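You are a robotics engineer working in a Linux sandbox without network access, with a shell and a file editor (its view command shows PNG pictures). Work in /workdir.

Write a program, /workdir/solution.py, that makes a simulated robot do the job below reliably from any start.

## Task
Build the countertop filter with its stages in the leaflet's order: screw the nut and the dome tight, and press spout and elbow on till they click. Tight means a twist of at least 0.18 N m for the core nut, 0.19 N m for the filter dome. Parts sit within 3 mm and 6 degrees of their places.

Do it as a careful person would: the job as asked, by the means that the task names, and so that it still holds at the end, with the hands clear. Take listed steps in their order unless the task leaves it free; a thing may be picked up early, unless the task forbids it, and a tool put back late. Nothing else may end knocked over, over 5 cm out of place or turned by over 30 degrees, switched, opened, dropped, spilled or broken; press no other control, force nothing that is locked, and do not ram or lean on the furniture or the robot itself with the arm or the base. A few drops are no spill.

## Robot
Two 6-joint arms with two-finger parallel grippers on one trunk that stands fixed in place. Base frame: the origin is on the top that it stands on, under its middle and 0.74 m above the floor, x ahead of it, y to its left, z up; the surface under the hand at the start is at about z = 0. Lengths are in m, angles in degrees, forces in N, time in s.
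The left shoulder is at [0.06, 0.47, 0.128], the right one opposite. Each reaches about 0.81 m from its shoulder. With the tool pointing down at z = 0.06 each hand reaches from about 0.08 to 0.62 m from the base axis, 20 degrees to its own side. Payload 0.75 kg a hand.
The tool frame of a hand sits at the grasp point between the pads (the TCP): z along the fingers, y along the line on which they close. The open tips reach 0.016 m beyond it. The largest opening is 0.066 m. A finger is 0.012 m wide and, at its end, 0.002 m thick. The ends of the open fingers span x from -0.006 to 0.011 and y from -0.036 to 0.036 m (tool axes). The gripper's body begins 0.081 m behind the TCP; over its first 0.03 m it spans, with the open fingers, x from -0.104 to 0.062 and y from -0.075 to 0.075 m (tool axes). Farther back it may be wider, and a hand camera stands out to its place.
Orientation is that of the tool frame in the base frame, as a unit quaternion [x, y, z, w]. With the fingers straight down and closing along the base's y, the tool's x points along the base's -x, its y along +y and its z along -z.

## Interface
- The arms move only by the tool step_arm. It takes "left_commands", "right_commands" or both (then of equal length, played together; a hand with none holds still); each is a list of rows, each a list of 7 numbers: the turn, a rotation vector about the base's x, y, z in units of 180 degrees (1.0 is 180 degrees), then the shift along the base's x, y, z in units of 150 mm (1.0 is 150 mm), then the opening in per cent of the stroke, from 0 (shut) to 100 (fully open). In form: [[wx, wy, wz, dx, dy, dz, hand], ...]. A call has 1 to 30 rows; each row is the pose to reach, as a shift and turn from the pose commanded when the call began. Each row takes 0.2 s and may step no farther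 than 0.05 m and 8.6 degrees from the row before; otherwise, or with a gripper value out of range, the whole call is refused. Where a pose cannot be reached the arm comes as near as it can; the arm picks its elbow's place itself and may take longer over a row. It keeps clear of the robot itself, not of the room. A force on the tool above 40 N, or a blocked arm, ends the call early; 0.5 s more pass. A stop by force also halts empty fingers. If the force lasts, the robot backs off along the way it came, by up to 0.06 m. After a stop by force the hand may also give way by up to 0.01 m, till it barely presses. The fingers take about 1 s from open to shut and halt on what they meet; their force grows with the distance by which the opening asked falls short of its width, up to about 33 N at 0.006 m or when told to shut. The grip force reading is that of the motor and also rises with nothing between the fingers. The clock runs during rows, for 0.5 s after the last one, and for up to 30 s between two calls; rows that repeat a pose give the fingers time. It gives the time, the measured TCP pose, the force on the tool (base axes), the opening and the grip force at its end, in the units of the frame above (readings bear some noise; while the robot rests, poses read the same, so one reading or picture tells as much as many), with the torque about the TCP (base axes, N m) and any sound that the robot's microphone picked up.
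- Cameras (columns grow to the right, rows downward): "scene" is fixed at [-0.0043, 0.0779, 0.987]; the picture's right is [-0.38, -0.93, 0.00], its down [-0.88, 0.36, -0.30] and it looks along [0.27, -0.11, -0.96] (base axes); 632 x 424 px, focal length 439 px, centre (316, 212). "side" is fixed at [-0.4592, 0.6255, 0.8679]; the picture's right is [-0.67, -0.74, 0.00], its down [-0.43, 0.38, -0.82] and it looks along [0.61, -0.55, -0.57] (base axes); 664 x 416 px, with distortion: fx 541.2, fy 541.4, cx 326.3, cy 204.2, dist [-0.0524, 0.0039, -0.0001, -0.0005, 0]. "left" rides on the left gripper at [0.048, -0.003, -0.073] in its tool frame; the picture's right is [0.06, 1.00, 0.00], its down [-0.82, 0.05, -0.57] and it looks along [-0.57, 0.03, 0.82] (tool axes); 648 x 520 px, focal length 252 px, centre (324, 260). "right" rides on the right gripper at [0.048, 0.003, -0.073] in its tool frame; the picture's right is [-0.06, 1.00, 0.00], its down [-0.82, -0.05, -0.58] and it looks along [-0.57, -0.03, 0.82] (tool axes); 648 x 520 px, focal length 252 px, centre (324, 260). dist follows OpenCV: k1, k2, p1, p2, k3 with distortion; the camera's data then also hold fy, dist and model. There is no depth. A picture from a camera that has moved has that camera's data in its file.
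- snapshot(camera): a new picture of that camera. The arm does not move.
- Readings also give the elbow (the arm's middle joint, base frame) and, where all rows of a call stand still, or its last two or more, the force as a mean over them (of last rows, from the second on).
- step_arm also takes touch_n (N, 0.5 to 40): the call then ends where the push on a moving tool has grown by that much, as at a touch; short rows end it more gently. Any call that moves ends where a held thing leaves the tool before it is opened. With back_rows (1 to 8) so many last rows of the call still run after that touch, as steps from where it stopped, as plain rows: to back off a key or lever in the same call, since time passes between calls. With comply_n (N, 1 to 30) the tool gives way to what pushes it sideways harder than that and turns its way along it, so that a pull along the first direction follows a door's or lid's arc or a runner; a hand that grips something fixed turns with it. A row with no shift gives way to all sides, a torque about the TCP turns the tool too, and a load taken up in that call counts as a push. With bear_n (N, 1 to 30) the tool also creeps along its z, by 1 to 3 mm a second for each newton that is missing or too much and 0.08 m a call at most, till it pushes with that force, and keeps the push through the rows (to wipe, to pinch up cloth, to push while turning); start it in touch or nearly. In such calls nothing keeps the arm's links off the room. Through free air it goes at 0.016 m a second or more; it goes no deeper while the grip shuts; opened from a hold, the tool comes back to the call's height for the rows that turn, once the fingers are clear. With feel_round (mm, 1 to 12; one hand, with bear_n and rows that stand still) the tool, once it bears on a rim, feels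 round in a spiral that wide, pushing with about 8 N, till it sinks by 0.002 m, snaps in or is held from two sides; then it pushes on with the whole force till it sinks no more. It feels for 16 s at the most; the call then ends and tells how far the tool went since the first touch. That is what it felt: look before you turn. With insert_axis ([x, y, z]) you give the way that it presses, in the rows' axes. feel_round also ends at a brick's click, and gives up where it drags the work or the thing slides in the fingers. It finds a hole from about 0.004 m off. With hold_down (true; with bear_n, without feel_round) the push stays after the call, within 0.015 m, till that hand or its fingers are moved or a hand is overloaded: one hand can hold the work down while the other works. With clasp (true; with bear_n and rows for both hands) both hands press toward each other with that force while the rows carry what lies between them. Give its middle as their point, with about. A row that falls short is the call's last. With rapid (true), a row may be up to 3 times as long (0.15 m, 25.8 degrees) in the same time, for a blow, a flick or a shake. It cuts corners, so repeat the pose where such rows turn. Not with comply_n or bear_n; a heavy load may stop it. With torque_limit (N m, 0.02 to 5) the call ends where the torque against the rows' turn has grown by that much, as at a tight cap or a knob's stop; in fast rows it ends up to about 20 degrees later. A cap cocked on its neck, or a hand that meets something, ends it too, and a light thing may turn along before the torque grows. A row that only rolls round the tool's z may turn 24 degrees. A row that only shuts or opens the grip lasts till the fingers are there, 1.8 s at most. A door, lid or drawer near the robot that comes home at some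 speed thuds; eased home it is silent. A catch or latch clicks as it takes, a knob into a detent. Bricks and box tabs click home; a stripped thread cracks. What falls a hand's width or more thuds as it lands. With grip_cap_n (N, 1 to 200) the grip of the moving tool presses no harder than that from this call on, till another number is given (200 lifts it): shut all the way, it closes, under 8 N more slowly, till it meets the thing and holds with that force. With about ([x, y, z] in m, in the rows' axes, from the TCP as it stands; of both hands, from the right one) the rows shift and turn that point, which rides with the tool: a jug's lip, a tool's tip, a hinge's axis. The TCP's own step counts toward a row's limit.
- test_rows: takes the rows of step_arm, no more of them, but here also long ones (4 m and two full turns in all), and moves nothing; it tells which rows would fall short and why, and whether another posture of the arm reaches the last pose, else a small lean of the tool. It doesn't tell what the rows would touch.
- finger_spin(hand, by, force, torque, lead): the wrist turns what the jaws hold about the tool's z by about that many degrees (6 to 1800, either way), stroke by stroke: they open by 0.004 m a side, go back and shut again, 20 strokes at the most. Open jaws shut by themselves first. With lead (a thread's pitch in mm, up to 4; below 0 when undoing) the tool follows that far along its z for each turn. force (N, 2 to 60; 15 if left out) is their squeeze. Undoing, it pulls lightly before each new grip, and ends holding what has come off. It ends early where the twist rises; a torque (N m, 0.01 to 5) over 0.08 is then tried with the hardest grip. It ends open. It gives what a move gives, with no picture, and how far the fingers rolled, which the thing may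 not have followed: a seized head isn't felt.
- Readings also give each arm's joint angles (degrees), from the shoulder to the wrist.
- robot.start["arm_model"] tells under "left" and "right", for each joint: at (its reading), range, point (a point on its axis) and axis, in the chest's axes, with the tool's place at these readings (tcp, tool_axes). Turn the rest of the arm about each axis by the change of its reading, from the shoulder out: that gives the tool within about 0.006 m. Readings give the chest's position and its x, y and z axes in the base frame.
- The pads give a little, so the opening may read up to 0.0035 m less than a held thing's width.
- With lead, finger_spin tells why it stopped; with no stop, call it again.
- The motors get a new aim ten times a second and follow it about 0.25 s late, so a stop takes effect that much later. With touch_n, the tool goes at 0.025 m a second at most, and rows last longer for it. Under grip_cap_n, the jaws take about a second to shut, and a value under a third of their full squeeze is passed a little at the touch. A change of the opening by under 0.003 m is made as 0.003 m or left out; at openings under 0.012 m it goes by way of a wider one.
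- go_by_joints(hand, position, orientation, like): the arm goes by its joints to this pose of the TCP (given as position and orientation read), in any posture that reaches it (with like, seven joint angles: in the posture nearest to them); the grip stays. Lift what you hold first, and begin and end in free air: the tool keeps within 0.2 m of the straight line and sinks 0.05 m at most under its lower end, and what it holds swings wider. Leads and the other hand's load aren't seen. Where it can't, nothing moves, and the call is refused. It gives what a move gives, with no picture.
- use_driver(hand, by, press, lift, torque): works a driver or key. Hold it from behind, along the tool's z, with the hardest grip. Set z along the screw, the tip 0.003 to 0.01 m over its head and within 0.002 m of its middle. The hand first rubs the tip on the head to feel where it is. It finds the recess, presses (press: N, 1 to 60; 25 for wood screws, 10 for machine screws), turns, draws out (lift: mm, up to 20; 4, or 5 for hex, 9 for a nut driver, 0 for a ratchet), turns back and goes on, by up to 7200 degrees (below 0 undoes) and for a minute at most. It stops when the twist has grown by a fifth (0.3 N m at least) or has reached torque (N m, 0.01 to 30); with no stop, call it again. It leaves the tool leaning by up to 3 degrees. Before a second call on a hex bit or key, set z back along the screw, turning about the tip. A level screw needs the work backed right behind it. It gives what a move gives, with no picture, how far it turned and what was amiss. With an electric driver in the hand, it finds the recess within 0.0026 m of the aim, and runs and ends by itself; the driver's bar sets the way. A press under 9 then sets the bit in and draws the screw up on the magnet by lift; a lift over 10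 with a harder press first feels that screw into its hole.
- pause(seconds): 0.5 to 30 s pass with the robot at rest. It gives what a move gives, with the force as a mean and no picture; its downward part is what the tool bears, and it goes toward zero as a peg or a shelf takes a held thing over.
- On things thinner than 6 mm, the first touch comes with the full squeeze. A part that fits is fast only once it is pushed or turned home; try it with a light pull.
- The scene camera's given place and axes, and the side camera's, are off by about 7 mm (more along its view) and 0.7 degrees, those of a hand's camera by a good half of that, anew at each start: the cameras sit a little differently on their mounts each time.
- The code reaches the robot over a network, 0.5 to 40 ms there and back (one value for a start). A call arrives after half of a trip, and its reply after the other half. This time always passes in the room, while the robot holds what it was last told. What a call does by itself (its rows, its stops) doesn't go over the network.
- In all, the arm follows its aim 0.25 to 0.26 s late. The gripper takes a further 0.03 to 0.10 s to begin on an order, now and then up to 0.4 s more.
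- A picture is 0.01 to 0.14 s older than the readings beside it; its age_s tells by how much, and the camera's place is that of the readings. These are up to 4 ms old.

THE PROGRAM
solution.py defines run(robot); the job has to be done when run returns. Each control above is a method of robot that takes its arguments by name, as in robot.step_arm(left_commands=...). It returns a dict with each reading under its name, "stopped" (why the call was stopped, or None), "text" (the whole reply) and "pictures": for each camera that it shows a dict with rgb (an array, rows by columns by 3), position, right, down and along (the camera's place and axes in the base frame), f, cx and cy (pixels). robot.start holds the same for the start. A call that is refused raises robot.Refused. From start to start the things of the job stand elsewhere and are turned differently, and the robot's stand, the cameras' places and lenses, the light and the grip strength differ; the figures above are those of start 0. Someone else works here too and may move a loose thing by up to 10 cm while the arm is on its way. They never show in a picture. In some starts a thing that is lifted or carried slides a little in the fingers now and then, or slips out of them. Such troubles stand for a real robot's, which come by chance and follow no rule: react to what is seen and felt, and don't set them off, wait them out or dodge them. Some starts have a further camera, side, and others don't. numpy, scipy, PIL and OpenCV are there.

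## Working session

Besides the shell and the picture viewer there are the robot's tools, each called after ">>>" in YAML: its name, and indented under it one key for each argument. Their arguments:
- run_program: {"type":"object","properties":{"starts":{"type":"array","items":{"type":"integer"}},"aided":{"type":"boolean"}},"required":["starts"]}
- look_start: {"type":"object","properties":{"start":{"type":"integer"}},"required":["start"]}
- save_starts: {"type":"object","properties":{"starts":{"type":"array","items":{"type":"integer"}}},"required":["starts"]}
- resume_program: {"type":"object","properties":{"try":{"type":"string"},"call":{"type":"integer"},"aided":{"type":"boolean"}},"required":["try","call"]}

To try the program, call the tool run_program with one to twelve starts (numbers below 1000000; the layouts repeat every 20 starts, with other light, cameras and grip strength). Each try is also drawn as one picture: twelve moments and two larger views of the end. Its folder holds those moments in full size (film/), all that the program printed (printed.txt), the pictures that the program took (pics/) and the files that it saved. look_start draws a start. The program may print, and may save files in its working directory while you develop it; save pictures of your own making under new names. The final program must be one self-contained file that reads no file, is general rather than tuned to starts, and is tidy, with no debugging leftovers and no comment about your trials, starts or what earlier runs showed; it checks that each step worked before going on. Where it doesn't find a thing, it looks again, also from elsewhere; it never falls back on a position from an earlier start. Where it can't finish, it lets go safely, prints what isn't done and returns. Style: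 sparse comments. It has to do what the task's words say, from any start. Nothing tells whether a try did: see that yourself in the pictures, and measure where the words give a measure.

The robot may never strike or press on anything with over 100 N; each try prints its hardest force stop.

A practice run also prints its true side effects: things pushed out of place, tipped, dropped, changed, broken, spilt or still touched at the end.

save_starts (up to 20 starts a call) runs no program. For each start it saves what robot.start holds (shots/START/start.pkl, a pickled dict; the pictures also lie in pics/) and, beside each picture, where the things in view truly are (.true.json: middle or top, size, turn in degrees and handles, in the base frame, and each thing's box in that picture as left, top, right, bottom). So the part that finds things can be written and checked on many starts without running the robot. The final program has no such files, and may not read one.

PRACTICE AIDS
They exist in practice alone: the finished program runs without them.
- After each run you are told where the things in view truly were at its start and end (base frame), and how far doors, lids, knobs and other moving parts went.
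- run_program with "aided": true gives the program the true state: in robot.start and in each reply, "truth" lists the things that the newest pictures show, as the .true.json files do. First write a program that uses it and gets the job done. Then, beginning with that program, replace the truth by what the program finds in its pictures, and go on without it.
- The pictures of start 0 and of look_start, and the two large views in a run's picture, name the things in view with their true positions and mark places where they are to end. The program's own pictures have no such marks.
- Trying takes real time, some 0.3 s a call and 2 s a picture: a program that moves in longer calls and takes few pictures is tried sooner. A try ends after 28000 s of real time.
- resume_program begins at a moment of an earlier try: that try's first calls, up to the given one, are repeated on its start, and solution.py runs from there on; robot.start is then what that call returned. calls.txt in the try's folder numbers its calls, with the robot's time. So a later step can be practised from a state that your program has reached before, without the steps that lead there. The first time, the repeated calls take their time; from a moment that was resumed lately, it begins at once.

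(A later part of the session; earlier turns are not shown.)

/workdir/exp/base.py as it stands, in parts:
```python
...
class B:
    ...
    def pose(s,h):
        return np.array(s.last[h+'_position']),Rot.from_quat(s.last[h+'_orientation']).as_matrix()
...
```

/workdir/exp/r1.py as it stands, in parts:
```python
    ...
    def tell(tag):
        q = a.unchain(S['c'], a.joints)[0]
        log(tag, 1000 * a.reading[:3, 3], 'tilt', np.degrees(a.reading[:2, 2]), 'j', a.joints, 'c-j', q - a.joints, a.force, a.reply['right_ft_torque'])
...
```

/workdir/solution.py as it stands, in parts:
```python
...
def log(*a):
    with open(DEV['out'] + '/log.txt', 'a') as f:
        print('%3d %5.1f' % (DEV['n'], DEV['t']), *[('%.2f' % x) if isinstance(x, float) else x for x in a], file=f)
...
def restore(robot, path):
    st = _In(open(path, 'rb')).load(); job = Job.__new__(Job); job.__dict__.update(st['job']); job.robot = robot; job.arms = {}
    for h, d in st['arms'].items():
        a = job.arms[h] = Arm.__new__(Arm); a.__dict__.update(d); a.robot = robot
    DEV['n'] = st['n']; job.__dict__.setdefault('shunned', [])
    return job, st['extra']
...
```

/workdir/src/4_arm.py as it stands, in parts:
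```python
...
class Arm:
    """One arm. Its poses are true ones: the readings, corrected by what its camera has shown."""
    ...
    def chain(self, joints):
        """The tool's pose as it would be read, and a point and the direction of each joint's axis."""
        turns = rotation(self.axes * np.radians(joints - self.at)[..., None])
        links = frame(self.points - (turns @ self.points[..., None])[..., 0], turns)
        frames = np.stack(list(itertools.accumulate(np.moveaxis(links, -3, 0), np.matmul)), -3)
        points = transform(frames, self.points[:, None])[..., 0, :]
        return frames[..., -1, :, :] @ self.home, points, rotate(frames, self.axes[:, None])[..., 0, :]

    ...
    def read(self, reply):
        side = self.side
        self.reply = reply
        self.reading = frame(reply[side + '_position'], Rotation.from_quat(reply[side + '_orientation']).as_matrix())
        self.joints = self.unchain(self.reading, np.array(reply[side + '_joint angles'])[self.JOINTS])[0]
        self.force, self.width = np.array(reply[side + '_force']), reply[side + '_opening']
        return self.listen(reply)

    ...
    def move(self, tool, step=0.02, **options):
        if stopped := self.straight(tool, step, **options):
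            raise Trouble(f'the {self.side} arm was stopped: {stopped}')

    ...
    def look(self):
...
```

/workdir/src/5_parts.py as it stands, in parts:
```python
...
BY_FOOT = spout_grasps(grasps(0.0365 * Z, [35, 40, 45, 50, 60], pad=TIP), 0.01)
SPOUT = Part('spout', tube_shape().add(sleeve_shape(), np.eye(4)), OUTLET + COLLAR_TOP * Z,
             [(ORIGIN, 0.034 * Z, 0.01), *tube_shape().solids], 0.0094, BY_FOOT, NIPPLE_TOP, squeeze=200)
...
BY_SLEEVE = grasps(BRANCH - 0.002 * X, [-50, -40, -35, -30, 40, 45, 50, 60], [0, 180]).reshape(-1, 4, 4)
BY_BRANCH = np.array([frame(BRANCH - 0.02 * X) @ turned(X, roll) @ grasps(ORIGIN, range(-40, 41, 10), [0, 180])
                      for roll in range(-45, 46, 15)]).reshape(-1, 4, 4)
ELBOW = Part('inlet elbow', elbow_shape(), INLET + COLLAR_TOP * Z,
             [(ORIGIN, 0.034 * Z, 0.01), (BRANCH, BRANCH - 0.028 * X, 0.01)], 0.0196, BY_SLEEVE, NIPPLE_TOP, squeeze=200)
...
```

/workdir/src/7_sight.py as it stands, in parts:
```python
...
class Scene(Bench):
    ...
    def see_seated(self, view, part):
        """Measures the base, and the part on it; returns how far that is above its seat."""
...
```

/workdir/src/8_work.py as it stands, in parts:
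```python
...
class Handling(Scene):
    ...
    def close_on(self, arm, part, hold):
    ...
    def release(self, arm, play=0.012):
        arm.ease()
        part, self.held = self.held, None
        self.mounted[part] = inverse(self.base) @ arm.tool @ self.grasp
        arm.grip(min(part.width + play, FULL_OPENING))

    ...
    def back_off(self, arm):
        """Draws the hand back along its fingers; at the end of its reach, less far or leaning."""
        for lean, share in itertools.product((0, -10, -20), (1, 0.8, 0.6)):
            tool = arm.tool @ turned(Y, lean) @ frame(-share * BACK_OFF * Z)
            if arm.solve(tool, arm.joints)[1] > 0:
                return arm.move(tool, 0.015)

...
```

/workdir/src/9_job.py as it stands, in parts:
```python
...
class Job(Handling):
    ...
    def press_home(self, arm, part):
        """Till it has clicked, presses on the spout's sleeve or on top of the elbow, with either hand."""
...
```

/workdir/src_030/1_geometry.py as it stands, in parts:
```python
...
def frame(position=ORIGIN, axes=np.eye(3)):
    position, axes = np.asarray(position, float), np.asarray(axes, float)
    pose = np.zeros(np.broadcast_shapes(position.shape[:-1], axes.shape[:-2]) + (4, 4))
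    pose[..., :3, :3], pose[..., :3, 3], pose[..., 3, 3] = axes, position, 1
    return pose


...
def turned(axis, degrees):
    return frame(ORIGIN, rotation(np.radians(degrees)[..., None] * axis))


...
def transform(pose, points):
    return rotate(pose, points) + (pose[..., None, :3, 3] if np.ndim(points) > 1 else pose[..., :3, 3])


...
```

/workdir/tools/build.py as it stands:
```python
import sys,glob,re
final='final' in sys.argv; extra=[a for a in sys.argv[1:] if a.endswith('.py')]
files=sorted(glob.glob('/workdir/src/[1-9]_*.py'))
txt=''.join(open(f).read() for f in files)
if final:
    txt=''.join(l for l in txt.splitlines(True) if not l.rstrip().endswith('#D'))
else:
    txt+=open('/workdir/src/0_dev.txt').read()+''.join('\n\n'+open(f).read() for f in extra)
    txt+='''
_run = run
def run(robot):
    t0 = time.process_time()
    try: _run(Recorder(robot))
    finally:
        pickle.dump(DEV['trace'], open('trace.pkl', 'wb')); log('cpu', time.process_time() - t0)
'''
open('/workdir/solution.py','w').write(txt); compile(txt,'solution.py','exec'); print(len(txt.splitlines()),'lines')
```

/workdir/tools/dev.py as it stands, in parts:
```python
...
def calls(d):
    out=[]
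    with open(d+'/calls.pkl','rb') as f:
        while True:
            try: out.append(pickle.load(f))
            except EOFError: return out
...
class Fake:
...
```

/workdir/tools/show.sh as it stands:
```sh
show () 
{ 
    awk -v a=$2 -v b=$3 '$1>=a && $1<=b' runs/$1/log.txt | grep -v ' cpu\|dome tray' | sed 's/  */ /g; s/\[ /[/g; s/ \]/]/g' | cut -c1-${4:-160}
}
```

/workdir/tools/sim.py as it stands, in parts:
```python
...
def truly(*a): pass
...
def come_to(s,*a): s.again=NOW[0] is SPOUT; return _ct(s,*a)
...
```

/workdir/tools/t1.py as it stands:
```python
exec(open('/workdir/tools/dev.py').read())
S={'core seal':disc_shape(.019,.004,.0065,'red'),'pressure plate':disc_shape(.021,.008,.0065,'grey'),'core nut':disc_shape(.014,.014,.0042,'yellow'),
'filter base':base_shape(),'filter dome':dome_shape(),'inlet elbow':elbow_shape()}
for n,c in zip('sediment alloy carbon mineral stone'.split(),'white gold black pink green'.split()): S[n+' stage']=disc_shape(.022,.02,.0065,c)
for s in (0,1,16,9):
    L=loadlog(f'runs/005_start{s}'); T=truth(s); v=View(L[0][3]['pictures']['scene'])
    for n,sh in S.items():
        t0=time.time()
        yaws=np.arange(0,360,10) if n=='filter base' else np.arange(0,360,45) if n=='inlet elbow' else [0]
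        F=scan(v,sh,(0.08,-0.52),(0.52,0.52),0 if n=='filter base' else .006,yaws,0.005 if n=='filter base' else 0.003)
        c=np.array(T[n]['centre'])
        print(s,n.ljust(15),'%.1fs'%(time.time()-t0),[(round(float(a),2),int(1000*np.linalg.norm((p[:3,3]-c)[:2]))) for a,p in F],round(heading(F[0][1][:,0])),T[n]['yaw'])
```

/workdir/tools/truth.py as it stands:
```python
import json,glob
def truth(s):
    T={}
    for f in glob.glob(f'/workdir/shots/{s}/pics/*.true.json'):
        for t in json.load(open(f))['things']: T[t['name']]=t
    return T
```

View /workdir/v/a.png

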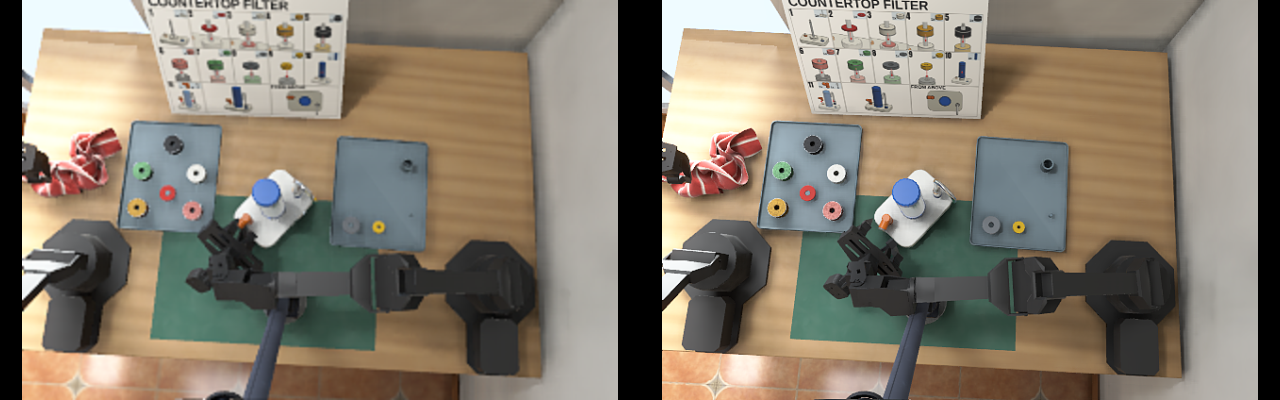

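```bash
cd /workdir; cat > /tmp/a.py <<'E'
exec(open('/workdir/tools/dev.py').read())
import glob
for d in sorted(glob.glob('runs/03[01]_start*')+glob.glob('runs/02[0-9]_start*')):
    if not os.path.exists(d+'/calls.pkl'): continue
    L=calls(d)
    if L[0][0]!='start' or 'arm_model' not in L[0][2]: continue
    out=[]
    for side in ('left','right'):
        a=Arm(Fake(L[0][2]),side); best=(9,)
        for i,(n,k,r) in enumerate(L):
            if side+'_joint angles' not in r: continue
            j=np.array(r[side+'_joint angles'])[Arm.JOINTS]; pose,P,A=a.chain(j)
            line=np.r_[np.linspace(P[2],P[4],30),np.linspace(P[4],pose[:3,3],10)]
            dd=np.linalg.norm(line[:,:2],axis=1); m=dd.argmin()
            if dd[m]<best[0]: best=(dd[m],i,line[m])
            if "robot's body" in r['text'] and side+' hand out' in r['text']: print('   BODY',d,i,side,'%.3f'%dd[m],line[m],'P',P[2],P[3],P[4],P[5])
        out.append('%s %.3f @%d %s'%(side,*best))
    print(d,*out)
E
python3 /tmp/a.py 2>&1 | cut -c1-200
```

```text
runs/020_start0 left 0.133 @40 [0.13 0.04 0.32] right 0.139 @218 [ 0.06 -0.13  0.35]
runs/021_start0 left 0.123 @11 [0.1  0.07 0.36] right 0.322 @0 [ 0.26 -0.19  0.4 ]
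runs/021_start3 left 0.116 @11 [0.05 0.1  0.3 ] right 0.471 @0 [ 0.02 -0.47  0.43]
runs/022_start0 left 0.123 @11 [0.1  0.07 0.36] right 0.136 @295 [ 0.06 -0.12  0.34]
runs/022_start1 left 0.122 @7 [0.12 0.02 0.34] right 0.197 @344 [ 0.13 -0.14  0.37]
runs/022_start16 left 0.185 @11 [0.18 0.05 0.35] right 0.192 @354 [ 0.17 -0.08  0.35]
runs/022_start3 left 0.117 @11 [0.05 0.1  0.3 ] right 0.471 @0 [ 0.02 -0.47  0.43]
runs/023_start16 left 0.184 @11 [0.18 0.05 0.35] right 0.189 @234 [ 0.17 -0.08  0.36]
   BODY runs/023_start3 104 left 0.422 [0.2  0.37 0.05] P [0.07 0.47 0.43] [0.21 0.45 0.29] [0.28 0.44 0.22] [0.24 0.4  0.14]
   BODY runs/023_start3 112 left 0.418 [0.2  0.37 0.05] P [0.07 0.47 0.43] [0.21 0.44 0.29] [0.28 0.43 0.22] [0.24 0.4  0.13]
   BODY runs/023_start3 120 left 0.421 [0.2  0.37 0.05] P [0.07 0.47 0.43] [0.21 0.45 0.29] [0.28 0.44 0.22] [0.24 0.4  0.13]
   BODY runs/023_start3 128 left 0.423 [0.2  0.37 0.05] P [0.07 0.47 0.43] [0.21 0.45 0.29] [0.28 0.44 0.22] [0.24 0.4  0.13]
   BODY runs/023_start3 136 left 0.420 [0.2  0.37 0.05] P [0.07 0.47 0.43] [0.21 0.45 0.29] [0.28 0.43 0.22] [0.24 0.4  0.13]
runs/023_start3 left 0.117 @11 [0.05 0.1  0.3 ] right 0.471 @0 [ 0.02 -0.47  0.43]
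runs/024_start16 left 0.472 @0 [0.03 0.47 0.44] right 0.325 @3 [ 0.26 -0.19  0.36]
runs/025_start16 left 0.472 @0 [0.03 0.47 0.44] right 0.315 @69 [ 0.26 -0.18  0.34]
runs/026_start16 left 0.341 @0 [0.26 0.22 0.43] right 0.343 @0 [ 0.27 -0.22  0.45]
runs/027_start16 left 0.341 @0 [0.26 0.22 0.43] right 0.343 @0 [ 0.27 -0.22  0.45]
runs/028_start0 left 0.349 @0 [0.27 0.22 0.44] right 0.143 @13 [ 0.06 -0.13  0.35]
runs/028_start16 left 0.183 @11 [0.18 0.05 0.36] right 0.343 @0 [ 0.27 -0.22  0.45]
runs/028_start3 left 0.452 @0 [0.19 0.41 0.48] right 0.119 @13 [ 0.08 -0.09  0.35]
runs/028_start5 left 0.340 @0 [0.27 0.21 0.43] right 0.148 @13 [ 0.07 -0.13  0.36]
runs/028_start8 left 0.400 @0 [0.26 0.31 0.44] right 0.152 @13 [ 0.06 -0.14  0.32]
runs/028_start9 left 0.288 @0 [0.25 0.14 0.48] right 0.151 @13 [ 0.11 -0.1   0.36]
runs/029_start0 left 0.349 @0 [0.27 0.22 0.44] right 0.142 @13 [ 0.06 -0.13  0.35]
runs/029_start16 left 0.184 @11 [0.18 0.05 0.36] right 0.343 @0 [ 0.27 -0.22  0.45]
runs/029_start3 left 0.452 @0 [0.19 0.41 0.48] right 0.118 @13 [ 0.08 -0.09  0.35]
runs/029_start5 left 0.340 @0 [0.27 0.21 0.43] right 0.148 @13 [ 0.07 -0.13  0.36]
runs/029_start8 left 0.400 @0 [0.26 0.31 0.44] right 0.151 @13 [ 0.06 -0.14  0.31]
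runs/029_start9 left 0.288 @0 [0.25 0.14 0.48] right 0.149 @13 [ 0.11 -0.1   0.36]
runs/030_start0 left 0.120 @11 [0.1  0.06 0.36] right 0.141 @236 [ 0.06 -0.13  0.35]
runs/030_start10 left 0.340 @0 [0.27 0.21 0.45] right 0.194 @13 [ 0.17 -0.1   0.36]
runs/030_start16 left 0.182 @11 [0.17 0.05 0.36] right 0.197 @237 [ 0.18 -0.09  0.35]
runs/030_start3 left 0.452 @0 [0.19 0.41 0.48] right 0.117 @13 [ 0.08 -0.09  0.35]
runs/030_start5 left 0.340 @0 [0.27 0.21 0.43] right 0.149 @13 [ 0.06 -0.13  0.35]
runs/030_start7 left 0.079 @11 [0.05 0.06 0.36] right 0.130 @262 [ 0.06 -0.12  0.33]
runs/030_start8 left 0.400 @0 [0.26 0.31 0.44] right 0.151 @13 [ 0.05 -0.14  0.33]
runs/031_start0 left 0.120 @11 [0.1  0.07 0.36] right 0.076 @608 [ 0.08 -0.    0.28]
runs/031_start1 left 0.331 @0 [0.26 0.2  0.42] right 0.205 @13 [ 0.14 -0.15  0.37]
runs/031_start10 left 0.340 @0 [0.27 0.21 0.45] right 0.192 @13 [ 0.17 -0.1   0.36]
runs/031_start12 left 0.351 @0 [0.27 0.23 0.47] right 0.103 @199 [ 0.1  -0.01  0.31]
runs/031_start13 left 0.162 @168 [0.16 0.03 0.35] right 0.170 @13 [ 0.15 -0.08  0.36]
runs/031_start14 left 0.126 @240 [0.1  0.07 0.36] right 0.144 @13 [ 0.06 -0.13  0.34]
runs/031_start16 left 0.183 @11 [0.18 0.05 0.36] right 0.195 @255 [ 0.18 -0.08  0.36]
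   BODY runs/031_start3 179 right 0.034 [0.03 0.   0.22] P [ 0.04 -0.19  0.25] [0.03 0.01 0.22] [0.03 0.11 0.21] [0.1  0.11 0.13]
   BODY runs/031_start3 182 right 0.034 [0.03 0.   0.21] P [ 0.04 -0.19  0.25] [0.03 0.01 0.21] [0.03 0.11 0.2 ] [0.1  0.11 0.12]
   BODY runs/031_start3 186 right 0.033 [0.03 0.   0.22] P [ 0.04 -0.19  0.25] [0.03 0.01 0.22] [0.03 0.11 0.2 ] [0.1  0.1  0.12]
   BODY runs/031_start3 190 right 0.030 [0.03 0.   0.22] P [ 0.04 -0.19  0.25] [0.03 0.01 0.22] [0.02 0.11 0.21] [0.09 0.1  0.13]
   BODY runs/031_start3 194 right 0.024 [0.02 0.   0.23] P [ 0.04 -0.19  0.25] [0.02 0.01 0.23] [0.02 0.11 0.22] [0.08 0.1  0.14]
   BODY runs/031_start3 198 right 0.024 [0.02 0.   0.23] P [ 0.04 -0.19  0.25] [0.02 0.01 0.23] [0.02 0.11 0.22] [0.08 0.1  0.14]
runs/031_start3 left 0.452 @0 [0.19 0.41 0.48] right 0.024 @196 [0.02 0.   0.23]
runs/031_start4 left 0.341 @0 [0.27 0.21 0.43] right 0.166 @13 [ 0.15 -0.08  0.35]
runs/031_start5 left 0.340 @0 [0.27 0.21 0.43] right 0.148 @13 [ 0.07 -0.13  0.36]
runs/031_start7 left 0.080 @11 [0.05 0.06 0.36] right 0.134 @252 [ 0.06 -0.12  0.34]
runs/031_start8 left 0.400 @0 [0.26 0.31 0.44] right 0.150 @13 [ 0.05 -0.14  0.33]
```

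```bash
cd /workdir; . tools/show.sh; ls runs/031_start13/*.pkl runs/031_start12/*.pkl exp; show 031_start13 125 200 170 | grep -v settle | head -70; cat exp/$(ls -t exp | sed -n 3p)
```

```text
runs/031_start12/calls.pkl
runs/031_start12/ck_022_filter_dome.pkl
runs/031_start12/ck_043_filter_dome_above.pkl
runs/031_start12/ck_113_filter_dome_snug.pkl
runs/031_start12/ck_130_spout.pkl
runs/031_start12/ck_150_spout_above.pkl
runs/031_start12/ck_168_inlet_elbow.pkl
runs/031_start12/ck_182_inlet_elbow_above.pkl
runs/031_start12/ck_196_inlet_elbow_loose.pkl
runs/031_start12/trace.pkl
runs/031_start13/calls.pkl
runs/031_start13/ck_020_filter_dome.pkl
runs/031_start13/ck_041_filter_dome_above.pkl
runs/031_start13/ck_103_filter_dome_snug.pkl
runs/031_start13/ck_114_spout.pkl
runs/031_start13/ck_138_spout_above.pkl
runs/031_start13/ck_159_spout_loose.pkl
runs/031_start13/ck_201_inlet_elbow.pkl
runs/031_start13/ck_220_inlet_elbow_above.pkl
runs/031_start13/trace.pkl

exp:
base.py
e1.py
e2.py
e3.py
e4.py
f1.py
f2.py
id1.py
kin.py
n1.py
r1.py
s1.py
s2.py
s3.py
s4.py
t1.py
128 185.1 gripped 8.10 29.10
129 186.8 travel right [430.57 -49.68 144.9] margin 4.0 [20.22 15.28] 32
132 194.9 held q 0.77 n 79 c 1.00 [-0.29 0.12 0.79] tilt [-0.53 -0.6] yaw 0.1 turned [0.6 -0.53 0.14]
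132 194.9 base q 0.75 n 253 c 0.36 [347.06 -76.47 0.33] tilt [-0.12 0.35] yaw 37.0 moved [-0.85 -1.99 0.32]
132 194.9 misplaced [21.3 55.03 0.98]
135 197.6 held q 0.81 n 78 c 1.00 [-0.07 0.09 0.22] tilt [0.04 0.01] yaw -0.3 turned [-0.01 0.04 -0.26]
135 197.6 base q 0.79 n 240 c 0.35 [347.62 -74.91 0.31] tilt [-0.17 0.18] yaw 36.9 moved [0.56 1.56 -0.02]
135 197.6 misplaced [1.6 50.17 0.29]
138 200.2 held q 0.81 n 78 c 1.00 [-0.08 0.02 0.34] tilt [0.08 0.] yaw 0.0 turned [-0. 0.08 0.05]
138 200.2 base q 0.78 n 236 c 0.35 [348.28 -74.72 0.24] tilt [-0.23 0.14] yaw 36.8 moved [0.66 0.2 -0.07]
138 200.2 misplaced [0.26 49.48 0.26]
138 200.2 ===== spout above
138 200.2 lower 18.10 push 2.3 [0.5 -0.4] [0.19 0.18 -0.08] [-1.3 -0.2 -0.4] 8.10
139 202.2 lower 11.27 push 0.6 [0.14 0.69] [-0.08 -0.08 -0.13] [1. 1.6 2.4] 8.10
140 203.5 lower 9.99 push 3.6 [-2.1 0.54] [-0.93 -0.5 0.85] [9.3 3.9 11.5] 8.10
141 204.6 lower 9.99 push 6.8 [-0.89 -0.13] [-0.22 -0.25 0.47] [-8.7 -8.7 7.] 8.10
146 209.6 lower 12.90 push -0.6 [-0.45 -0.37] [0.38 -0.03 -0.2] [6.4 5.9 -2.4] 8.10
147 211.0 lower 9.38 push 2.3 [-0.31 0.2] [-0.44 0.06 0.19] [10.3 7.6 1.7] 8.10
148 212.3 lower -0.72 push -1.2 [0.01 0.78] [0.04 -0. -0.2] [2.8 1.3 1.4] 8.10
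149 212.3 TRUE filter base [0.355, -0.057, 0.082] yaw 36.00 tilt 0 [0.0, 0.164]
149 212.3 TRUE spout [0.433, -0.058, 0.104] yaw 37.00 tilt 1 [0.031, 0.177]
149 212.3 lower 9.28 push -1.2 [0.01 0.78] [0.04 -0. -0.2] [2.8 1.3 1.4] 8.10
150 213.7 lower 8.16 push 1.7 [-0.29 0.16] [0.04 0.12 -0.04] [2.6 0.6 5.7] 8.10
151 215.1 lower 7.93 push 2.6 [0.25 -1.03] [-0.47 -0.06 0.03] [6.9 2.7 9.4] 8.10
152 216.2 lower 7.78 push 7.5 [1.39 -1.74] [-0.74 -0.37 0.45] [-2.7 -3.1 11.1] 8.10
153 217.4 lower 7.58 push 12.1 [0.9 -2.23] [-0.72 -0.43 0.59] [-7.4 -5.9 13.3] 8.10
157 221.9 TRUE filter base [0.355, -0.057, 0.082] yaw 36.00 tilt 0 [0.0, 0.164]
157 221.9 TRUE spout [0.435, -0.062, 0.102] yaw 36.00 tilt 5 [0.027, 0.176]
158 221.9 base q 0.81 n 247 c 0.46 [347.65 -74.88 0.37] tilt [-0.12 0.2] yaw 37.0 moved [0.18 -1.31 0.13]
158 221.9 seated q 0.66 n 100 c 1.00 [411.21 -56.41 25.56] tilt [-0.26 0.12] yaw 37.0 off [2.01 -2.88 -4.21] [-0.12 -0.26 -0.01]
159 224.7 ===== spout loose
159 224.7 come to spout left [43.77 1.81]
159 224.7 travel right [200. -459.9 287.9] margin 4.0 [11.19 50.1] 23
161 230.4 mount q 0.99 n 84 c 1.00 [-1.87 -1.15 91.73] tilt [-0.18 -32.73] yaw -85.5 [3.65 1.19 -3.25]
161 230.4 travel left [311.25 -13.32 246.46] margin 36.0 [73.58 61.02] 23
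163 236.3 base q 0.85 n 370 c 0.52 [358.73 -63.72 3.6] tilt [-0.82 0.76] yaw 37.7
163 236.3 calibrated left [0.06 0.08 0.08 0.43 0.88 -0.16] [-0.06 -0.05 -0.04] [-4.11 -15.61 0.] 37.34 misfit [0.08]
163 236.3 travel left [324.78 -18.36 229.1] margin 9.4 [49.38 34.42] 11
165 239.9 base q 0.84 n 357 c 0.50 [347.3 -75.5 0.66] tilt [-0.07 0.08] yaw 37.4
165 239.9 calibrated left [0.06 0.08 0.08 0.49 0.93 -0.34] [0.22 -0.61 -0.07] [-2.91 -15.77 0.] 37.18 misfit [0.3 0.32]
165 239.9 travel left [313.57 -30.18 230.5] margin 7.1 [32.08 35.59] 20
167 245.3 base q 0.85 n 360 c 0.52 [347.4 -75.18 0.72] tilt [0.1 0.04] yaw 37.1
167 245.3 calibrated left [0.05 0.1 0.07 0.56 0.93 -0.76] [0.07 -0.47 -0.03] [-2.54 -15.29 0.] 36.74 misfit [0.54 0.46 0.58]
167 245.3 travel left [259.2 -49.16 183.1] margin 3.3 [42.85 48.31] 9
169 248.5 base q 0.88 n 387 c 0.51 [346.39 -76.06 1.89] tilt [0.21 0.52] yaw 36.3
169 248.5 calibrated left [0.04 -0.01 0.1 0.91 1.04 -2.11] [0.18 -0.39 0.95] [-0.06 -14.56 0.] 35.35 misfit [0.9 0.59 0.46 2.18]
169 248.5 travel left [371.17 12.63 184.] margin 9.2 [46.41 48.84] 12
171 252.4 base q 0.89 n 387 c 0.47 [347.55 -74.57 0.42] tilt [-0.3 -0.06] yaw 35.6
171 252.4 calibrated left [0.04 0.08 -0.03 0.93 1.13 -1.94] [0.17 -0.34 0.79] [0.06 -14.62 0.] 35.54 misfit [1.14 0.51 0.9 2.33 1.42]
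171 252.4 travel left [310.82 -9.28 147.64] margin 8.2 [50.45 41.75] 8
173 255.5 base q 0.88 n 392 c 0.52 [347.92 -74.55 0.85] tilt [0.08 -0.21] yaw 35.6
173 255.5 calibrated left [0.04 0.04 0.02 0.91 1.12 -1.87] [0.22 -0.37 0.93] [-0.01 -14.85 0.] 35.61 misfit [1.21 0.64 0.92 2.28 1.44 1.47]
173 255.5 travel left [311.99 -12.57 182.87] margin 12.9 [39.61 40.36] 3
175 257.6 base q 0.86 n 385 c 0.51 [347.86 -74.88 0.54] tilt [0.16 -0.25] yaw 35.6
175 257.6 calibrated left [0.04 -0.01 0.09 0.91 1.07 -1.89] [0.25 -0.38 1.12] [-0.04 -14.84 0.] 35.60 misfit [1.23 0.72 0.88 2.23 1.66 1.34 1.49]
175 257.6 travel left [419.48 -25.74 113.89] margin 4.0 [41.09 26.79] 13
177 262.2 base q 0.84 n 235 c 0.44 [348.41 -74.55 0.64] tilt [-0.5 -0.17] yaw 35.8 moved [0.76 0.33 0.26]
177 262.2 (wide search, near had 0.61)
177 262.2 seated q 0.77 n 115 c 1.00 [409.28 -55.34 31.68] tilt [3.35 -2.97] yaw 40.1 off [-1.12 -0.81 1.65] [3.1 3.24 4.27]
180 267.3 lower 5.21 push 0.3 [-0.08 -2.58] [0.08 -0.07 0.31] [-10.4 11.3 0.] 30.00
181 268.9 lower 1.94 push 0.9 [-2.39 0.03] [0.1 0.49 -0.05] [1.1 0. 1.1] 30.00
182 270.0 lower -2.50 push -1.0 [0.81 0.02] [-0.13 -0.19 -0.08] [2.3 -3.6 2.] 30.00
189 277.0 gripped 8.10 28.90
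189 277.0 lower 9.75 push -0.0 [-0.48 3.35] [-3.02 -2.88 -4.26] [5.7 -6.3 -0.7] 8.10
190 278.4 lower 8.94 push 1.3 [1.25 1.48] [-0.08 -0.27 0.08] [7.5 -8.5 -0.6] 8.10
191 279.7 lower 8.82 push 1.7 [1.44 1.3] [0.14 0.04 0.04] [8.8 -7.9 2.1] 8.10
192 280.8 lower 8.39 push 4.5 [1.02 0.95] [0.79 -0.24 -0.08] [3.6 -3.3 11.8] 8.10
193 282.0 lower 8.30 push 9.1 [1.03 1.13] [0.64 -0.26 0.29] [-8.3 8.8 12.5] 8.10
194 283.1 lower 8.09 push 13.7 [1.03 1.43] [0.61 -0.29 0.21] [-3.2 3.7 16.7] 8.10
195 284.2 >> step_arm ['heard: snap']
def upright_on(job, arm, part):
    """Sets the open hand upright about the part."""
    hold = {NUT: 0.171, DOME: job.places[part][2, 3] + 0.158}[part]
    place = np.r_[job.places[part][:2, 3], hold]
    arm.settle(pointing(place, heading(arm.tool[:, 1]) - 90, 0), 0.001, 0.003, 1.0)
    arm.relax()

def screw_on(job, arm, part):
    name = 'nut' if part is NUT else 'dome'
    yaw = job.approach(arm, 0.001)
    checkpoint(job, part.name + ' above', yaw=yaw)
    if part is DOME:
        job.thread(arm, 0.14, yaw, 6)
        arm.lower(job.over(0.05, yaw), 6, 0.025); job.see_both(arm)
        arm.lower(job.over(0.024, yaw), 6, 0.006); job.see_both(arm)
    else:
        arm.lower(job.over(0.154, yaw), 5, 0.005)
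        arm.relax(); arm.roll(165, torque_limit=0.12)
    tell(arm, 'down'); truly(job.robot, 'right', name, 'filter base')
    checkpoint(job, part.name + ' rests', yaw=yaw)
    arm.ease(); wide = 0.056 if part is NUT else FULL_OPENING
    arm.grip(wide); job.places[part], job.held = arm.tool @ job.grasp, None
    if part is DOME:
        job.see_seated(arm.look(), part)
        upright_on(job, arm, part); tell(arm, 'upright')
        job.see_seated(arm.look(), part)
        upright_on(job, arm, part); tell(arm, 'upright')
    for k in range(10):
        arm.roll(-165); tell(arm, 'back')
        job.see_seated(arm.look(), part)
        upright_on(job, arm, part); tell(arm, 'centred')
        arm.grip(0, 12); tell(arm, 'grip')
        stopped = arm.roll(165, torque_limit=0.12); tell(arm, 'fwd')
        truly(job.robot, 'right', name, 'filter base')
        arm.grip(wide)
        if stopped or abs(wrap(true_yaw(job.robot) - heading(job.base[:, 0]))) > 15: break
    checkpoint(job, part.name + ' down', yaw=yaw)
    for push, limit in ((0, 0.2), (0, 0.3), (12, 0.2), (12, 0.3), (20, 0.3), (20, 0.45)) + ((20, 0.7), (20, 1.0)) * (part is DOME):
        arm.roll(0); job.base = upright(np.r_[true_of('filter base')['centre'][:2], 0], true_yaw(job.robot)); job.places[part] = job.base @ part.seat
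        job.see_seated(arm.look(), part)
        upright_on(job, arm, part); arm.grip(0); tell(arm, 'grip')
        if push: arm.move(arm.tool, push=push); tell(arm, 'pushed')
        stopped = arm.roll(25, 2, torque_limit=limit); tell(arm, 'fwd %d %.2f' % (push, limit))
        truly(job.robot, 'right', name, 'filter base')
        arm.ease(); arm.grip(wide)
    job.back_off(arm, 0.012)

def true_of(name):
    T = DEV['truth']; T = T.get('things', T) if isinstance(T, dict) else T
    return next(t for t in T if t['name'] == name)
def true_yaw(robot): return true_of('filter base')['yaw']

def press_on(job, arm, part):
    yaw = job.approach(arm, 0.001)
    checkpoint(job, part.name + ' above', yaw=yaw)
    arm.clicked = False
    truly(job.robot, 'right', part.name, 'filter base')
    left = arm.lower(job.over(part.level - 0.002, yaw), 10, 0.005, 0); tell(arm, 'light')
    job.see_both(arm); truly(job.robot, 'right', part.name, 'filter base')
    left = arm.lower(job.over(part.level - 0.004, yaw), 32, 0.005, 0); tell(arm, 'hard')
    job.see_both(arm); truly(job.robot, 'right', part.name, 'filter base')
    job.release(arm); job.back_off(arm); arm.clicked = False
    job.see_seated(arm.look(), part); truly(job.robot, 'right', part.name, 'filter base')

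Job.screw_on, Job.press_on = screw_on, press_on
METHODS.update({DOME: 'screw_on', SPOUT: 'press_on', ELBOW: 'press_on'})
def run(robot):
    s = layout(robot); log('layout', s)
    todo = {16: PARTS[:8], 0: [DOME], 3: [DOME], 9: [ELBOW], 10: [ELBOW, SPOUT], 5: [ELBOW, SPOUT], 12: [SPOUT, ELBOW], 18: [SPOUT, ELBOW], 8: [SPOUT, ELBOW]}[s]
    job = Job(robot); job.survey()
    Job.withdraw = lambda s, arm: sys_exit()
    try:
        for part in todo:
            job.install(part)
    except (SystemExit, Trouble) as trouble:
        print('Not done:', trouble)
    except Exception:
        import traceback; log(traceback.format_exc())
def sys_exit(): raise SystemExit
```

```bash
cd /workdir; . tools/show.sh; show 031_start12 165 260 170 | grep -v settle | head -70; grep -l restore exp/*
```

```text
167 234.6 TRUE filter base [0.254, -0.006, 0.082] yaw -44.00 tilt 0 [0.0, 0.164]
167 234.6 TRUE spout [0.267, -0.083, 0.102] yaw -43.00 tilt 0 [0.03, 0.174]
168 234.6 base q 0.85 n 215 c 0.31 [261.78 -0.59 0.58] tilt [0.04 0.14] yaw -45.9 moved [1.5 -1.39 0.15]
168 234.6 seated q 0.71 n 119 c 1.00 [290.08 -57.94 29.83] tilt [-0.44 0.33] yaw -45.6 off [-0.54 1.07 -0.14] [-0.33 -0.44 0.23]
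168 234.6 ===== inlet elbow
168 234.6 travel right [300.75 -307.41 204.44] margin 3.5 [20.15 153.19] 20
170 240.5 spot inlet elbow q 0.91 n 58 c 0.39 [267.13 -331.52 2.91] tilt [-0.12 0.12] yaw -92.0
170 240.5 spot core nut q 0.85 n 86 c 0.31 [234.67 -255.88 4.96] tilt [-0. -0.07] yaw -0.0
170 240.5 spot pressure plate q 0.80 n 70 c 0.49 [237. -191.36 12.44] tilt [0.03 -0.1] yaw 0.0
170 240.5 plan inlet elbow [93] 1.50 3.59
170 240.5 travel right [266.07 -306.04 56.79] margin 2.2 [158.84 20.42] 11
172 245.2 inlet elbow q 0.78 n 73 c 0.64 [266.51 -331.21 0.66] tilt [-0.08 0.38] yaw -91.8 moved [-0.62 0.31 -2.25]
173 246.4 lower 16.76 push 3.2 [-0.03 -0.19] [-0.23 0.05 -0.49] [1.1 0.6 3.9] 42.00
174 247.7 lower 7.63 push -3.2 [0.22 0.06] [-0.18 0.15 0.08] [0.3 0.5 3.6] 42.00
175 249.2 lower -0.46 push -1.6 [0.18 0.33] [0.43 -0.23 0.08] [0.5 0.9 2.5] 42.00
176 250.3 gripped 17.30 23.90
177 251.6 detour 0.03
177 251.6 travel right [205.64 92.86 88.97] margin 2.1 [25.9 15.28] 24
179 258.2 held q 0.82 n 74 c 0.12 [0.76 -0.52 -1.04] tilt [1.73 -0.14] yaw 0.2 turned [0.14 1.73 0.17]
179 258.2 base q 0.71 n 115 c 0.35 [260.56 0.16 -1.28] tilt [-0.25 -0.05] yaw -45.7 moved [-1.23 0.76 -1.85]
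179 258.2 misplaced [14.03 58.83 1.97]
182 260.9 held q 0.66 n 74 c 0.13 [-0.44 0.17 1.1] tilt [0.51 -0.01] yaw -0.4 turned [0.01 0.51 -0.39]
182 260.9 base q 0.68 n 115 c 0.30 [260.49 0.37 -1.29] tilt [0.03 0.06] yaw -45.7 moved [-0.07 0.21 -0.01]
182 260.9 misplaced [0.36 47.88 0.55]
182 260.9 ===== inlet elbow above
182 260.9 lower 16.25 push -0.0 [0.6 -0.02] [0.5 0.24 -0.44] [0.8 15. -0.6] 17.30
183 264.1 lower 13.06 push 2.3 [-0.43 0.16] [-0.06 0.09 -0.34] [0.4 7.7 -0.4] 17.30
184 265.4 lower 2.88 push -1.3 [-0.38 0.43] [-0.31 0.19 0.2] [-1.2 -2.6 1.7] 17.30
185 266.6 lower 0.49 push 0.3 [-0.87 -0.34] [-0. 0.04 0.28] [-1.7 -15.4 -0.4] 17.30
186 266.6 TRUE filter base [0.254, -0.006, 0.082] yaw -44.00 tilt 0 [0.0, 0.164]
186 266.6 TRUE inlet elbow [0.218, 0.058, 0.051] yaw -44.00 tilt 1 [0.034, 0.068]
186 266.6 lower 10.49 push 0.3 [-0.87 -0.34] [-0. 0.04 0.28] [-1.7 -15.4 -0.4] 17.30
187 268.0 lower 7.95 push 1.0 [-0.97 -0.04] [-0.06 -0.18 0.08] [0.7 5.4 4.3] 17.30
188 269.3 lower 7.20 push 2.2 [-0.3 -0.74] [-0.39 0.53 -0.5] [2.2 5.3 6.2] 17.30
189 270.6 lower 7.08 push 2.2 [-0.4 -0.84] [-0.51 0.43 -0.16] [-1.4 3.5 8.1] 17.30
190 271.7 lower 6.73 push 7.3 [-0.1 -0.6] [-0.47 0.02 -0.03] [-0.7 -0.9 10.7] 17.30
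191 272.7 lower 6.14 push 9.5 [0.1 -0.89] [-0.23 -0.1 -0.13] [-1.1 -3.5 11.3] 17.30
195 276.6 TRUE filter base [0.254, -0.006, 0.082] yaw -44.00 tilt 0 [0.0, 0.164]
195 276.6 TRUE inlet elbow [0.217, 0.058, 0.048] yaw -45.00 tilt 3 [0.03, 0.066]
196 276.6 base q 0.72 n 101 c 0.31 [260.78 0.06 -0.57] tilt [0.1 0.01] yaw -45.6 moved [0.29 -0.31 0.71]
196 276.6 seated q 0.90 n 72 c 0.16 [232.37 58.64 27.74] tilt [-2.94 -0.12] yaw -47.3 off [0.64 0.27 -1.08] [0.16 -2.94 -1.68]
196 276.6 ===== inlet elbow loose
196 276.6 come to inlet elbow right [1.02 0.13]
196 276.6 travel right [209.95 63.96 119.39] margin 7.1 [21.13 35.09] 26
198 284.1 base q 0.86 n 269 c 0.37 [261.84 0.45 0.03] tilt [0.15 -0.19] yaw -45.7 moved [1.06 0.38 0.6]
198 284.1 seated q 0.70 n 114 c 0.20 [232.85 59. 29.99] tilt [-0.9 -0.76] yaw -45.2 off [0.02 0.22 0.56] [0.76 -0.91 0.48]
204 292.1 lower 11.07 push 0.0 [0.68 0.14] [-0.43 0.78 -0.64] [1.8 13.8 -0.6] 0.00
205 293.4 lower 8.81 push 1.0 [1.65 0.04] [-0.56 0.46 -0.32] [-3.1 -13.9 1.2] 0.00
206 294.7 lower 8.58 push 2.3 [0.88 -0.48] [-0.21 0.06 0.05] [-2.8 -13.4 3.] 0.00
207 296.1 lower 8.36 push 2.3 [0.29 -1.27] [-0.24 0.06 -0.31] [-3.4 -7.5 8.7] 0.00
208 297.3 lower 8.08 push 5.6 [0.09 -1.38] [-0.42 0.2 -0.01] [-1.6 0.7 15.1] 0.00
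209 298.4 >> step_arm ['heard: snap']
209 298.4 lower 7.08 push 9.9 [0.38 -1.08] [-0.19 0.05 -0.07] [-2.2 0.6 20.5] 0.00
212 301.4 TRUE filter base [0.254, -0.006, 0.082] yaw -44.00 tilt 0 [0.0, 0.164]
212 301.4 TRUE inlet elbow [0.217, 0.057, 0.047] yaw -40.00 tilt 0 [0.03, 0.064]
213 301.4 base q 0.89 n 228 c 0.41 [261.78 0.08 -0.1] tilt [0.22 -0.11] yaw -45.7 moved [-0.06 -0.37 -0.13]
213 301.4 seated q 0.88 n 112 c 0.28 [235.24 57.65 27.] tilt [0.12 0.34] yaw -41.9 off [2.43 -0.78 -2.3] [-0.33 0.13 3.77]
213 301.4 detour 0.03
213 301.4 travel right [200. -460. 287.9] margin 2.5 [29.51 50.] 31
exp/n1.py
exp/s2.py
exp/s3.py
exp/s4.py
exp/t1.py
```

```bash
cd /workdir; tail -15 exp/t1.py; sed -n 193,199p runs/031_start12/calls.txt | cut -c1-120; cat > exp/w1.py <<'E'
def run(robot):
    job, _ = restore(robot, '/workdir/runs/031_start12/ck_196_inlet_elbow_loose.pkl')
    arm = job.arms['right']
    try:
        job.press_home(arm, ELBOW); job.mounted[ELBOW] = ELBOW.seat
        for part, holds, opening in ((ELBOW, np.r_[BY_SLEEVE, BY_BRANCH], 0.04), (SPOUT, BY_FOOT, 0.03)):
            for by in (-8, 15):
                a, hold = job.come_to([arm], part, holds, opening)
                job.close_on(a, part, hold); truly(robot, 'right', part.name, 'filter base'); tell(a, 'held')
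                c = transform(job.base, part.seat[:3, 3])
                a.move(frame(c) @ turned(Z, by) @ frame(-c) @ a.tool, 0.004); tell(a, 'turned')
                truly(robot, 'right', part.name, 'filter base')
                job.release(a, 0.02); job.back_off(a)
                job.see_seated(a.look(), part); truly(robot, 'right', part.name, 'filter base')
    except Exception:
        import traceback; log(traceback.format_exc())
E
python3 tools/build.py exp/w1.py
```

```text
def run(robot):
    job, extra = restore(robot, '/workdir/runs/018_start0/ck_035_core_seal_above.pkl')
    for a in job.arms.values(): a.strain = np.zeros(6)
    job.approach = lambda arm, w: (job.__dict__.pop('approach'), extra['yaw'])[1]
    rest(job, [SEAL] + STAGES)
193 274.9 s step_arm
194 276.6 s step_arm
195 276.7 s snapshot
196 276.7 s snapshot
197 284.1 s step_arm
198 284.1 s snapshot
199 286.7 s step_arm
1710 lines
```

>>> resume_program:
  try: "031_start12"
  call: 196
  aided: true

```text
start 12: the program ran to its end; ended at 387 s after 88 calls; force stops 0; side effects: none; picture: runs/032_start12/film.png
truly, at the start (base frame, m): filter base middle [0.256, -0.006, 0.082], turned -46.0 degrees; core seal middle [0.293, 0.247, 0.014], turned 87.0 degrees; sediment stage middle [0.34, 0.179, 0.014], turned 87.0 degrees; alloy stage middle [0.257, 0.314, 0.014], turned 87.0 degrees; carbon stage middle [0.413, 0.24, 0.014], turned 87.0 degrees; mineral stage middle [0.25, 0.184, 0.014], turned 87.0 degrees; stone stage middle [0.347, 0.309, 0.014], turned 87.0 degrees; pressure plate middle [0.232, -0.198, 0.016], turned 90.0 degrees; core nut middle [0.232, -0.263, 0.011], turned -90.0 degrees; filter dome middle [0.387, -0.214, 0.086], turned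 -90.0 degrees; spout middle [0.358, -0.324, 0.075], turned -90.0 degrees; inlet elbow middle [0.266, -0.329, 0.021], turned -90.0 degrees; stage tray middle [0.338, 0.244, 0.007], turned -93.0 degrees; dome tray middle [0.317, -0.264, 0.016], turned -90.0 degrees; countertop filter leaflet middle [0.595, -0.005, 0.133], turned -90.0 degrees; red tea towel middle [0.336, 0.475, 0.022], its own corners [[0.376, 0.457, 0.001], [0.431, 0.388, 0.044], [0.276, 0.451, 0.001], [0.336, 0.592, 0.001]], 21% lying open
truly, at the end (base frame, m): filter base middle [0.254, -0.008, 0.082], turned -41.0 degrees; core seal middle [0.293, 0.247, 0.014], turned 87.0 degrees; sediment stage middle [0.34, 0.179, 0.014], turned 87.0 degrees; alloy stage middle [0.257, 0.314, 0.014], turned 87.0 degrees; carbon stage middle [0.413, 0.24, 0.014], turned 87.0 degrees; mineral stage middle [0.25, 0.184, 0.014], turned 87.0 degrees; stone stage middle [0.347, 0.309, 0.014], turned 87.0 degrees; pressure plate middle [0.231, -0.198, 0.016], turned 89.0 degrees; core nut middle [0.23, -0.263, 0.011], turned -91.0 degrees; filter dome middle [0.254, -0.008, 0.106], turned -66.0 degrees; spout middle [0.27, -0.083, 0.102], turned -40.0 degrees; inlet elbow middle [0.213, 0.054, 0.047], turned -40.0 degrees; dome tray middle [0.315, -0.264, 0.016], turned -91.0 degrees; countertop filter leaflet middle [0.595, -0.005, 0.133], turned -90.0 degrees; red tea towel middle [0.336, 0.475, 0.022], its own corners [[0.376, 0.457, 0.001], [0.431, 0.388, 0.044], [0.276, 0.451, 0.001], [0.336, 0.592, 0.001]], 21% lying open; stage tray middle [0.338, 0.244, 0.007], turned -93.0 degrees
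```

```bash
cd /workdir; . tools/show.sh; show 032_start12 210 300 190 | grep -v "settle\|lower\|travel\|base q"
```

```text
212 301.7 TRUE filter base [0.254, -0.006, 0.082] yaw -44.00 tilt 0 [0.0, 0.164]
212 301.7 TRUE inlet elbow [0.218, 0.058, 0.047] yaw -43.00 tilt 0 [0.03, 0.064]
213 301.7 seated q 0.82 n 113 c 0.27 [234.52 58.24 27.92] tilt [0.3 -0.02] yaw -43.9 off [1.63 -0.25 -1.36] [0.03 0.3 1.88]
213 301.7 come to inlet elbow right [1.45]
215 308.8 seated q 0.93 n 71 c 0.16 [232.17 58.63 25.41] tilt [-0.2 -0.16] yaw -45.4 off [0.52 0.26 -3.12] [0.15 -0.2 0.59]
224 320.7 gripped 17.30 24.00
225 320.7 TRUE filter base [0.254, -0.006, 0.082] yaw -44.00 tilt 0 [0.0, 0.164]
225 320.7 TRUE inlet elbow [0.218, 0.058, 0.047] yaw -43.00 tilt 0 [0.03, 0.064]
225 320.7 held [213.23 75.98 54.45] tilt [24. -4.04] j5 -41.6 [2. 2.6 2.] [0.0, 0.01, 0.01] w 17.3 push 0.0
226 322.1 turned [214.47 77.46 54.54] tilt [23.35 -7.5] j5 -37.5 [-1.5 -17.4 -1.] [-0.02, -0.06, 0.7] w 17.7 push 0.0
227 322.1 TRUE filter base [0.254, -0.006, 0.082] yaw -45.00 tilt 0 [0.0, 0.164]
227 322.1 TRUE inlet elbow [0.218, 0.058, 0.047] yaw -44.00 tilt 0 [0.03, 0.064]
231 325.9 seated q 0.93 n 61 c 0.19 [232.73 59.17 26.02] tilt [-0.08 -0.21] yaw -45.2 off [0.46 0.51 -2.63] [0.2 -0.08 0.88]
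232 325.9 TRUE filter base [0.254, -0.006, 0.082] yaw -45.00 tilt 0 [0.0, 0.164]
232 325.9 TRUE inlet elbow [0.218, 0.058, 0.047] yaw -43.00 tilt 0 [0.03, 0.064]
232 325.9 come to inlet elbow right [1.49]
234 328.5 seated q 0.93 n 73 c 0.16 [232.5 59.09 26.1] tilt [-0.28 -0.06] yaw -45.8 off [0.67 0.47 -2.69] [0.06 -0.28 0.22]
244 341.7 gripped 17.40 24.00
245 341.7 TRUE filter base [0.254, -0.006, 0.082] yaw -45.00 tilt 0 [0.0, 0.164]
245 341.7 TRUE inlet elbow [0.217, 0.058, 0.047] yaw -43.00 tilt 0 [0.03, 0.064]
245 341.7 held [213.29 75.34 56.04] tilt [23.98 -4.88] j5 -41.7 [1.9 4.7 -0.7] [0.18, -0.09, -0.02] w 17.4 push 0.0
246 343.5 turned [208.27 69.47 56.07] tilt [24.04 1.55] j5 -51.6 [1.3 15.5 -0.1] [0.04, 0.01, -0.6] w 18.3 push 0.0
247 343.5 TRUE filter base [0.254, -0.008, 0.082] yaw -42.00 tilt 0 [0.0, 0.164]
247 343.5 TRUE inlet elbow [0.213, 0.054, 0.047] yaw -40.00 tilt 0 [0.03, 0.064]
251 347.4 seated q 0.92 n 72 c 0.15 [228.21 55.83 25.73] tilt [-0.24 -0.01] yaw -42.7 off [0.46 0.36 -2.84] [0.01 -0.24 0.24]
252 347.4 TRUE filter base [0.254, -0.008, 0.082] yaw -41.00 tilt 0 [0.0, 0.164]
252 347.4 TRUE inlet elbow [0.213, 0.054, 0.047] yaw -40.00 tilt 0 [0.03, 0.064]
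252 347.4 come to spout right [1.29]
252 347.4 detour 0.03
255 358.3 seated q 0.74 n 119 c 1.00 [292.06 -57.64 30.15] tilt [-0.64 0.45] yaw -42.3 off [-0.32 0.72 0.18] [-0.45 -0.64 0.65]
261 366.2 gripped 8.30 23.80
262 366.2 TRUE filter base [0.254, -0.008, 0.082] yaw -41.00 tilt 0 [0.0, 0.164]
262 366.2 TRUE spout [0.27, -0.083, 0.102] yaw -40.00 tilt 0 [0.03, 0.174]
262 366.2 held [292.86 -58.73 84.95] tilt [-23.88 21.74] j5 -104.4 [-6. -3.8 -0.5] [0.13, -0.08, -0.08] w 8.3 push 0.0
263 367.6 turned [293.09 -58.99 85.16] tilt [-20.69 24.54] j5 -99.4 [6.9 6.2 -2.1] [-0.02, -0.01, 0.27] w 8.3 push 0.0
264 367.6 TRUE filter base [0.254, -0.008, 0.082] yaw -41.00 tilt 0 [0.0, 0.164]
264 367.6 TRUE spout [0.27, -0.083, 0.102] yaw -40.00 tilt 0 [0.03, 0.174]
268 371.2 seated q 0.73 n 116 c 1.00 [292.11 -57.56 30.21] tilt [-0.51 0.44] yaw -43.0 off [-0.27 1.07 -0.06] [-0.44 -0.51 -0.13]
269 371.2 TRUE filter base [0.254, -0.008, 0.082] yaw -41.00 tilt 0 [0.0, 0.164]
269 371.2 TRUE spout [0.27, -0.083, 0.102] yaw -40.00 tilt 0 [0.03, 0.174]
269 371.2 come to spout right [1.31]
271 373.6 seated q 0.80 n 115 c 1.00 [291.81 -57.39 30.15] tilt [-0.02 0.27] yaw -43.3 off [-0.56 1.26 -0.03] [-0.27 -0.02 -0.29]
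276 380.4 gripped 8.30 23.80
277 380.4 TRUE filter base [0.254, -0.008, 0.082] yaw -41.00 tilt 0 [0.0, 0.164]
277 380.4 TRUE spout [0.27, -0.083, 0.102] yaw -40.00 tilt 0 [0.03, 0.174]
277 380.4 held [293.57 -59.7 83.45] tilt [-22.34 29.66] j5 -103.7 [0.5 -1.8 5.7] [0.08, -0.12, 0.02] w 8.3 push 0.0
278 382.2 turned [294.01 -59.42 83.63] tilt [-29.39 22.6] j5 -110.8 [-6.6 -7.1 2.9] [0.1, -0.08, -0.21] w 8.3 push 0.0
279 382.2 TRUE filter base [0.254, -0.008, 0.082] yaw -41.00 tilt 0 [0.0, 0.164]
279 382.2 TRUE spout [0.27, -0.083, 0.102] yaw -40.00 tilt 0 [0.03, 0.174]
283 385.8 seated q 0.83 n 114 c 1.00 [291.86 -57.58 30.49] tilt [-0.24 0.2] yaw -42.7 off [-0.94 0.92 0.08] [-0.2 -0.24 0.2]
284 385.8 TRUE filter base [0.254, -0.008, 0.082] yaw -41.00 tilt 0 [0.0, 0.164]
284 385.8 TRUE spout [0.27, -0.083, 0.102] yaw -40.00 tilt 0 [0.03, 0.174]
```

```bash
cd /workdir; for s in 0 1 3 4 5 7 8 10 12 13 14 16; do echo -n "$s: "; awk '/===== spout$/{f=1} /===== inlet/{f=0} f&&/plan spout/{printf "%s %s | ",$5,$6} f&&/ held q/{printf "%s(%s) ",$1,$5}' runs/031_start$s/log.txt; echo; done; cat tools/pics.py
```

```text
0: [3] 0.00 | 594(0.69) 596(0.78) 
1: [5] 0.00 | [5] 0.00 | 172(0.89) 174(0.83) 
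3: [1] 0.00 | 129(0.74) 132(0.77) 
4: [28] 0.00 | 129(0.75) 135(0.66) 
5: [6] 0.00 | 160(0.73) 164(0.81) 
7: [5] 0.00 | [5] 0.00 | 555(0.76) 562(0.90) 569(0.88) 576(0.91) 579(0.93) 
8: [1] 0.00 | 148(0.61) 151(0.71) 154(0.72) 161(0.69) 164(0.70) 208(0.64) 215(0.66) 222(0.65) 226(0.67) 257(0.64) 260(0.54) 
10: [111] 2.00 | 133(0.72) 137(0.83) 
12: [1] 0.00 | 143(0.80) 150(0.73) 
13: [111] 2.00 | 132(0.77) 135(0.81) 138(0.81) 
14: [111] 2.00 | 201(0.68) 203(0.78) 206(0.77) 210(0.83) 215(0.87) 
16: [28] 0.00 | [7] 0.00 | 569(0.74) 571(0.55) 578(0.62) 581(0.61) 
# usage: pics.py run_dir call[,call...] [x0,y0,x1,y1] [scale] [cols]
exec(open('/workdir/tools/dev.py').read())
d='/workdir/runs/'+sys.argv[1]; L=calls(d); off=int(os.environ.get('OFF',0))
box=[int(a) for a in sys.argv[3].split(',')] if len(sys.argv)>3 and sys.argv[3]!='-' else None
sc=float(sys.argv[4]) if len(sys.argv)>4 else 1; ims=[]; ids=sys.argv[2].split(',')
for i in ids:
    im=list(decode(L[int(i)-off][2])['pictures'].values())[0]['rgb'][...,::-1]
    if box: im=im[box[1]:box[3],box[0]:box[2]]
    ims.append(cv2.resize(im,None,fx=sc,fy=sc,interpolation=cv2.INTER_CUBIC if sc>1 else cv2.INTER_AREA))
grid(ims,int(sys.argv[5]) if len(sys.argv)>5 else min(len(ims),3),labels=ids)
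```

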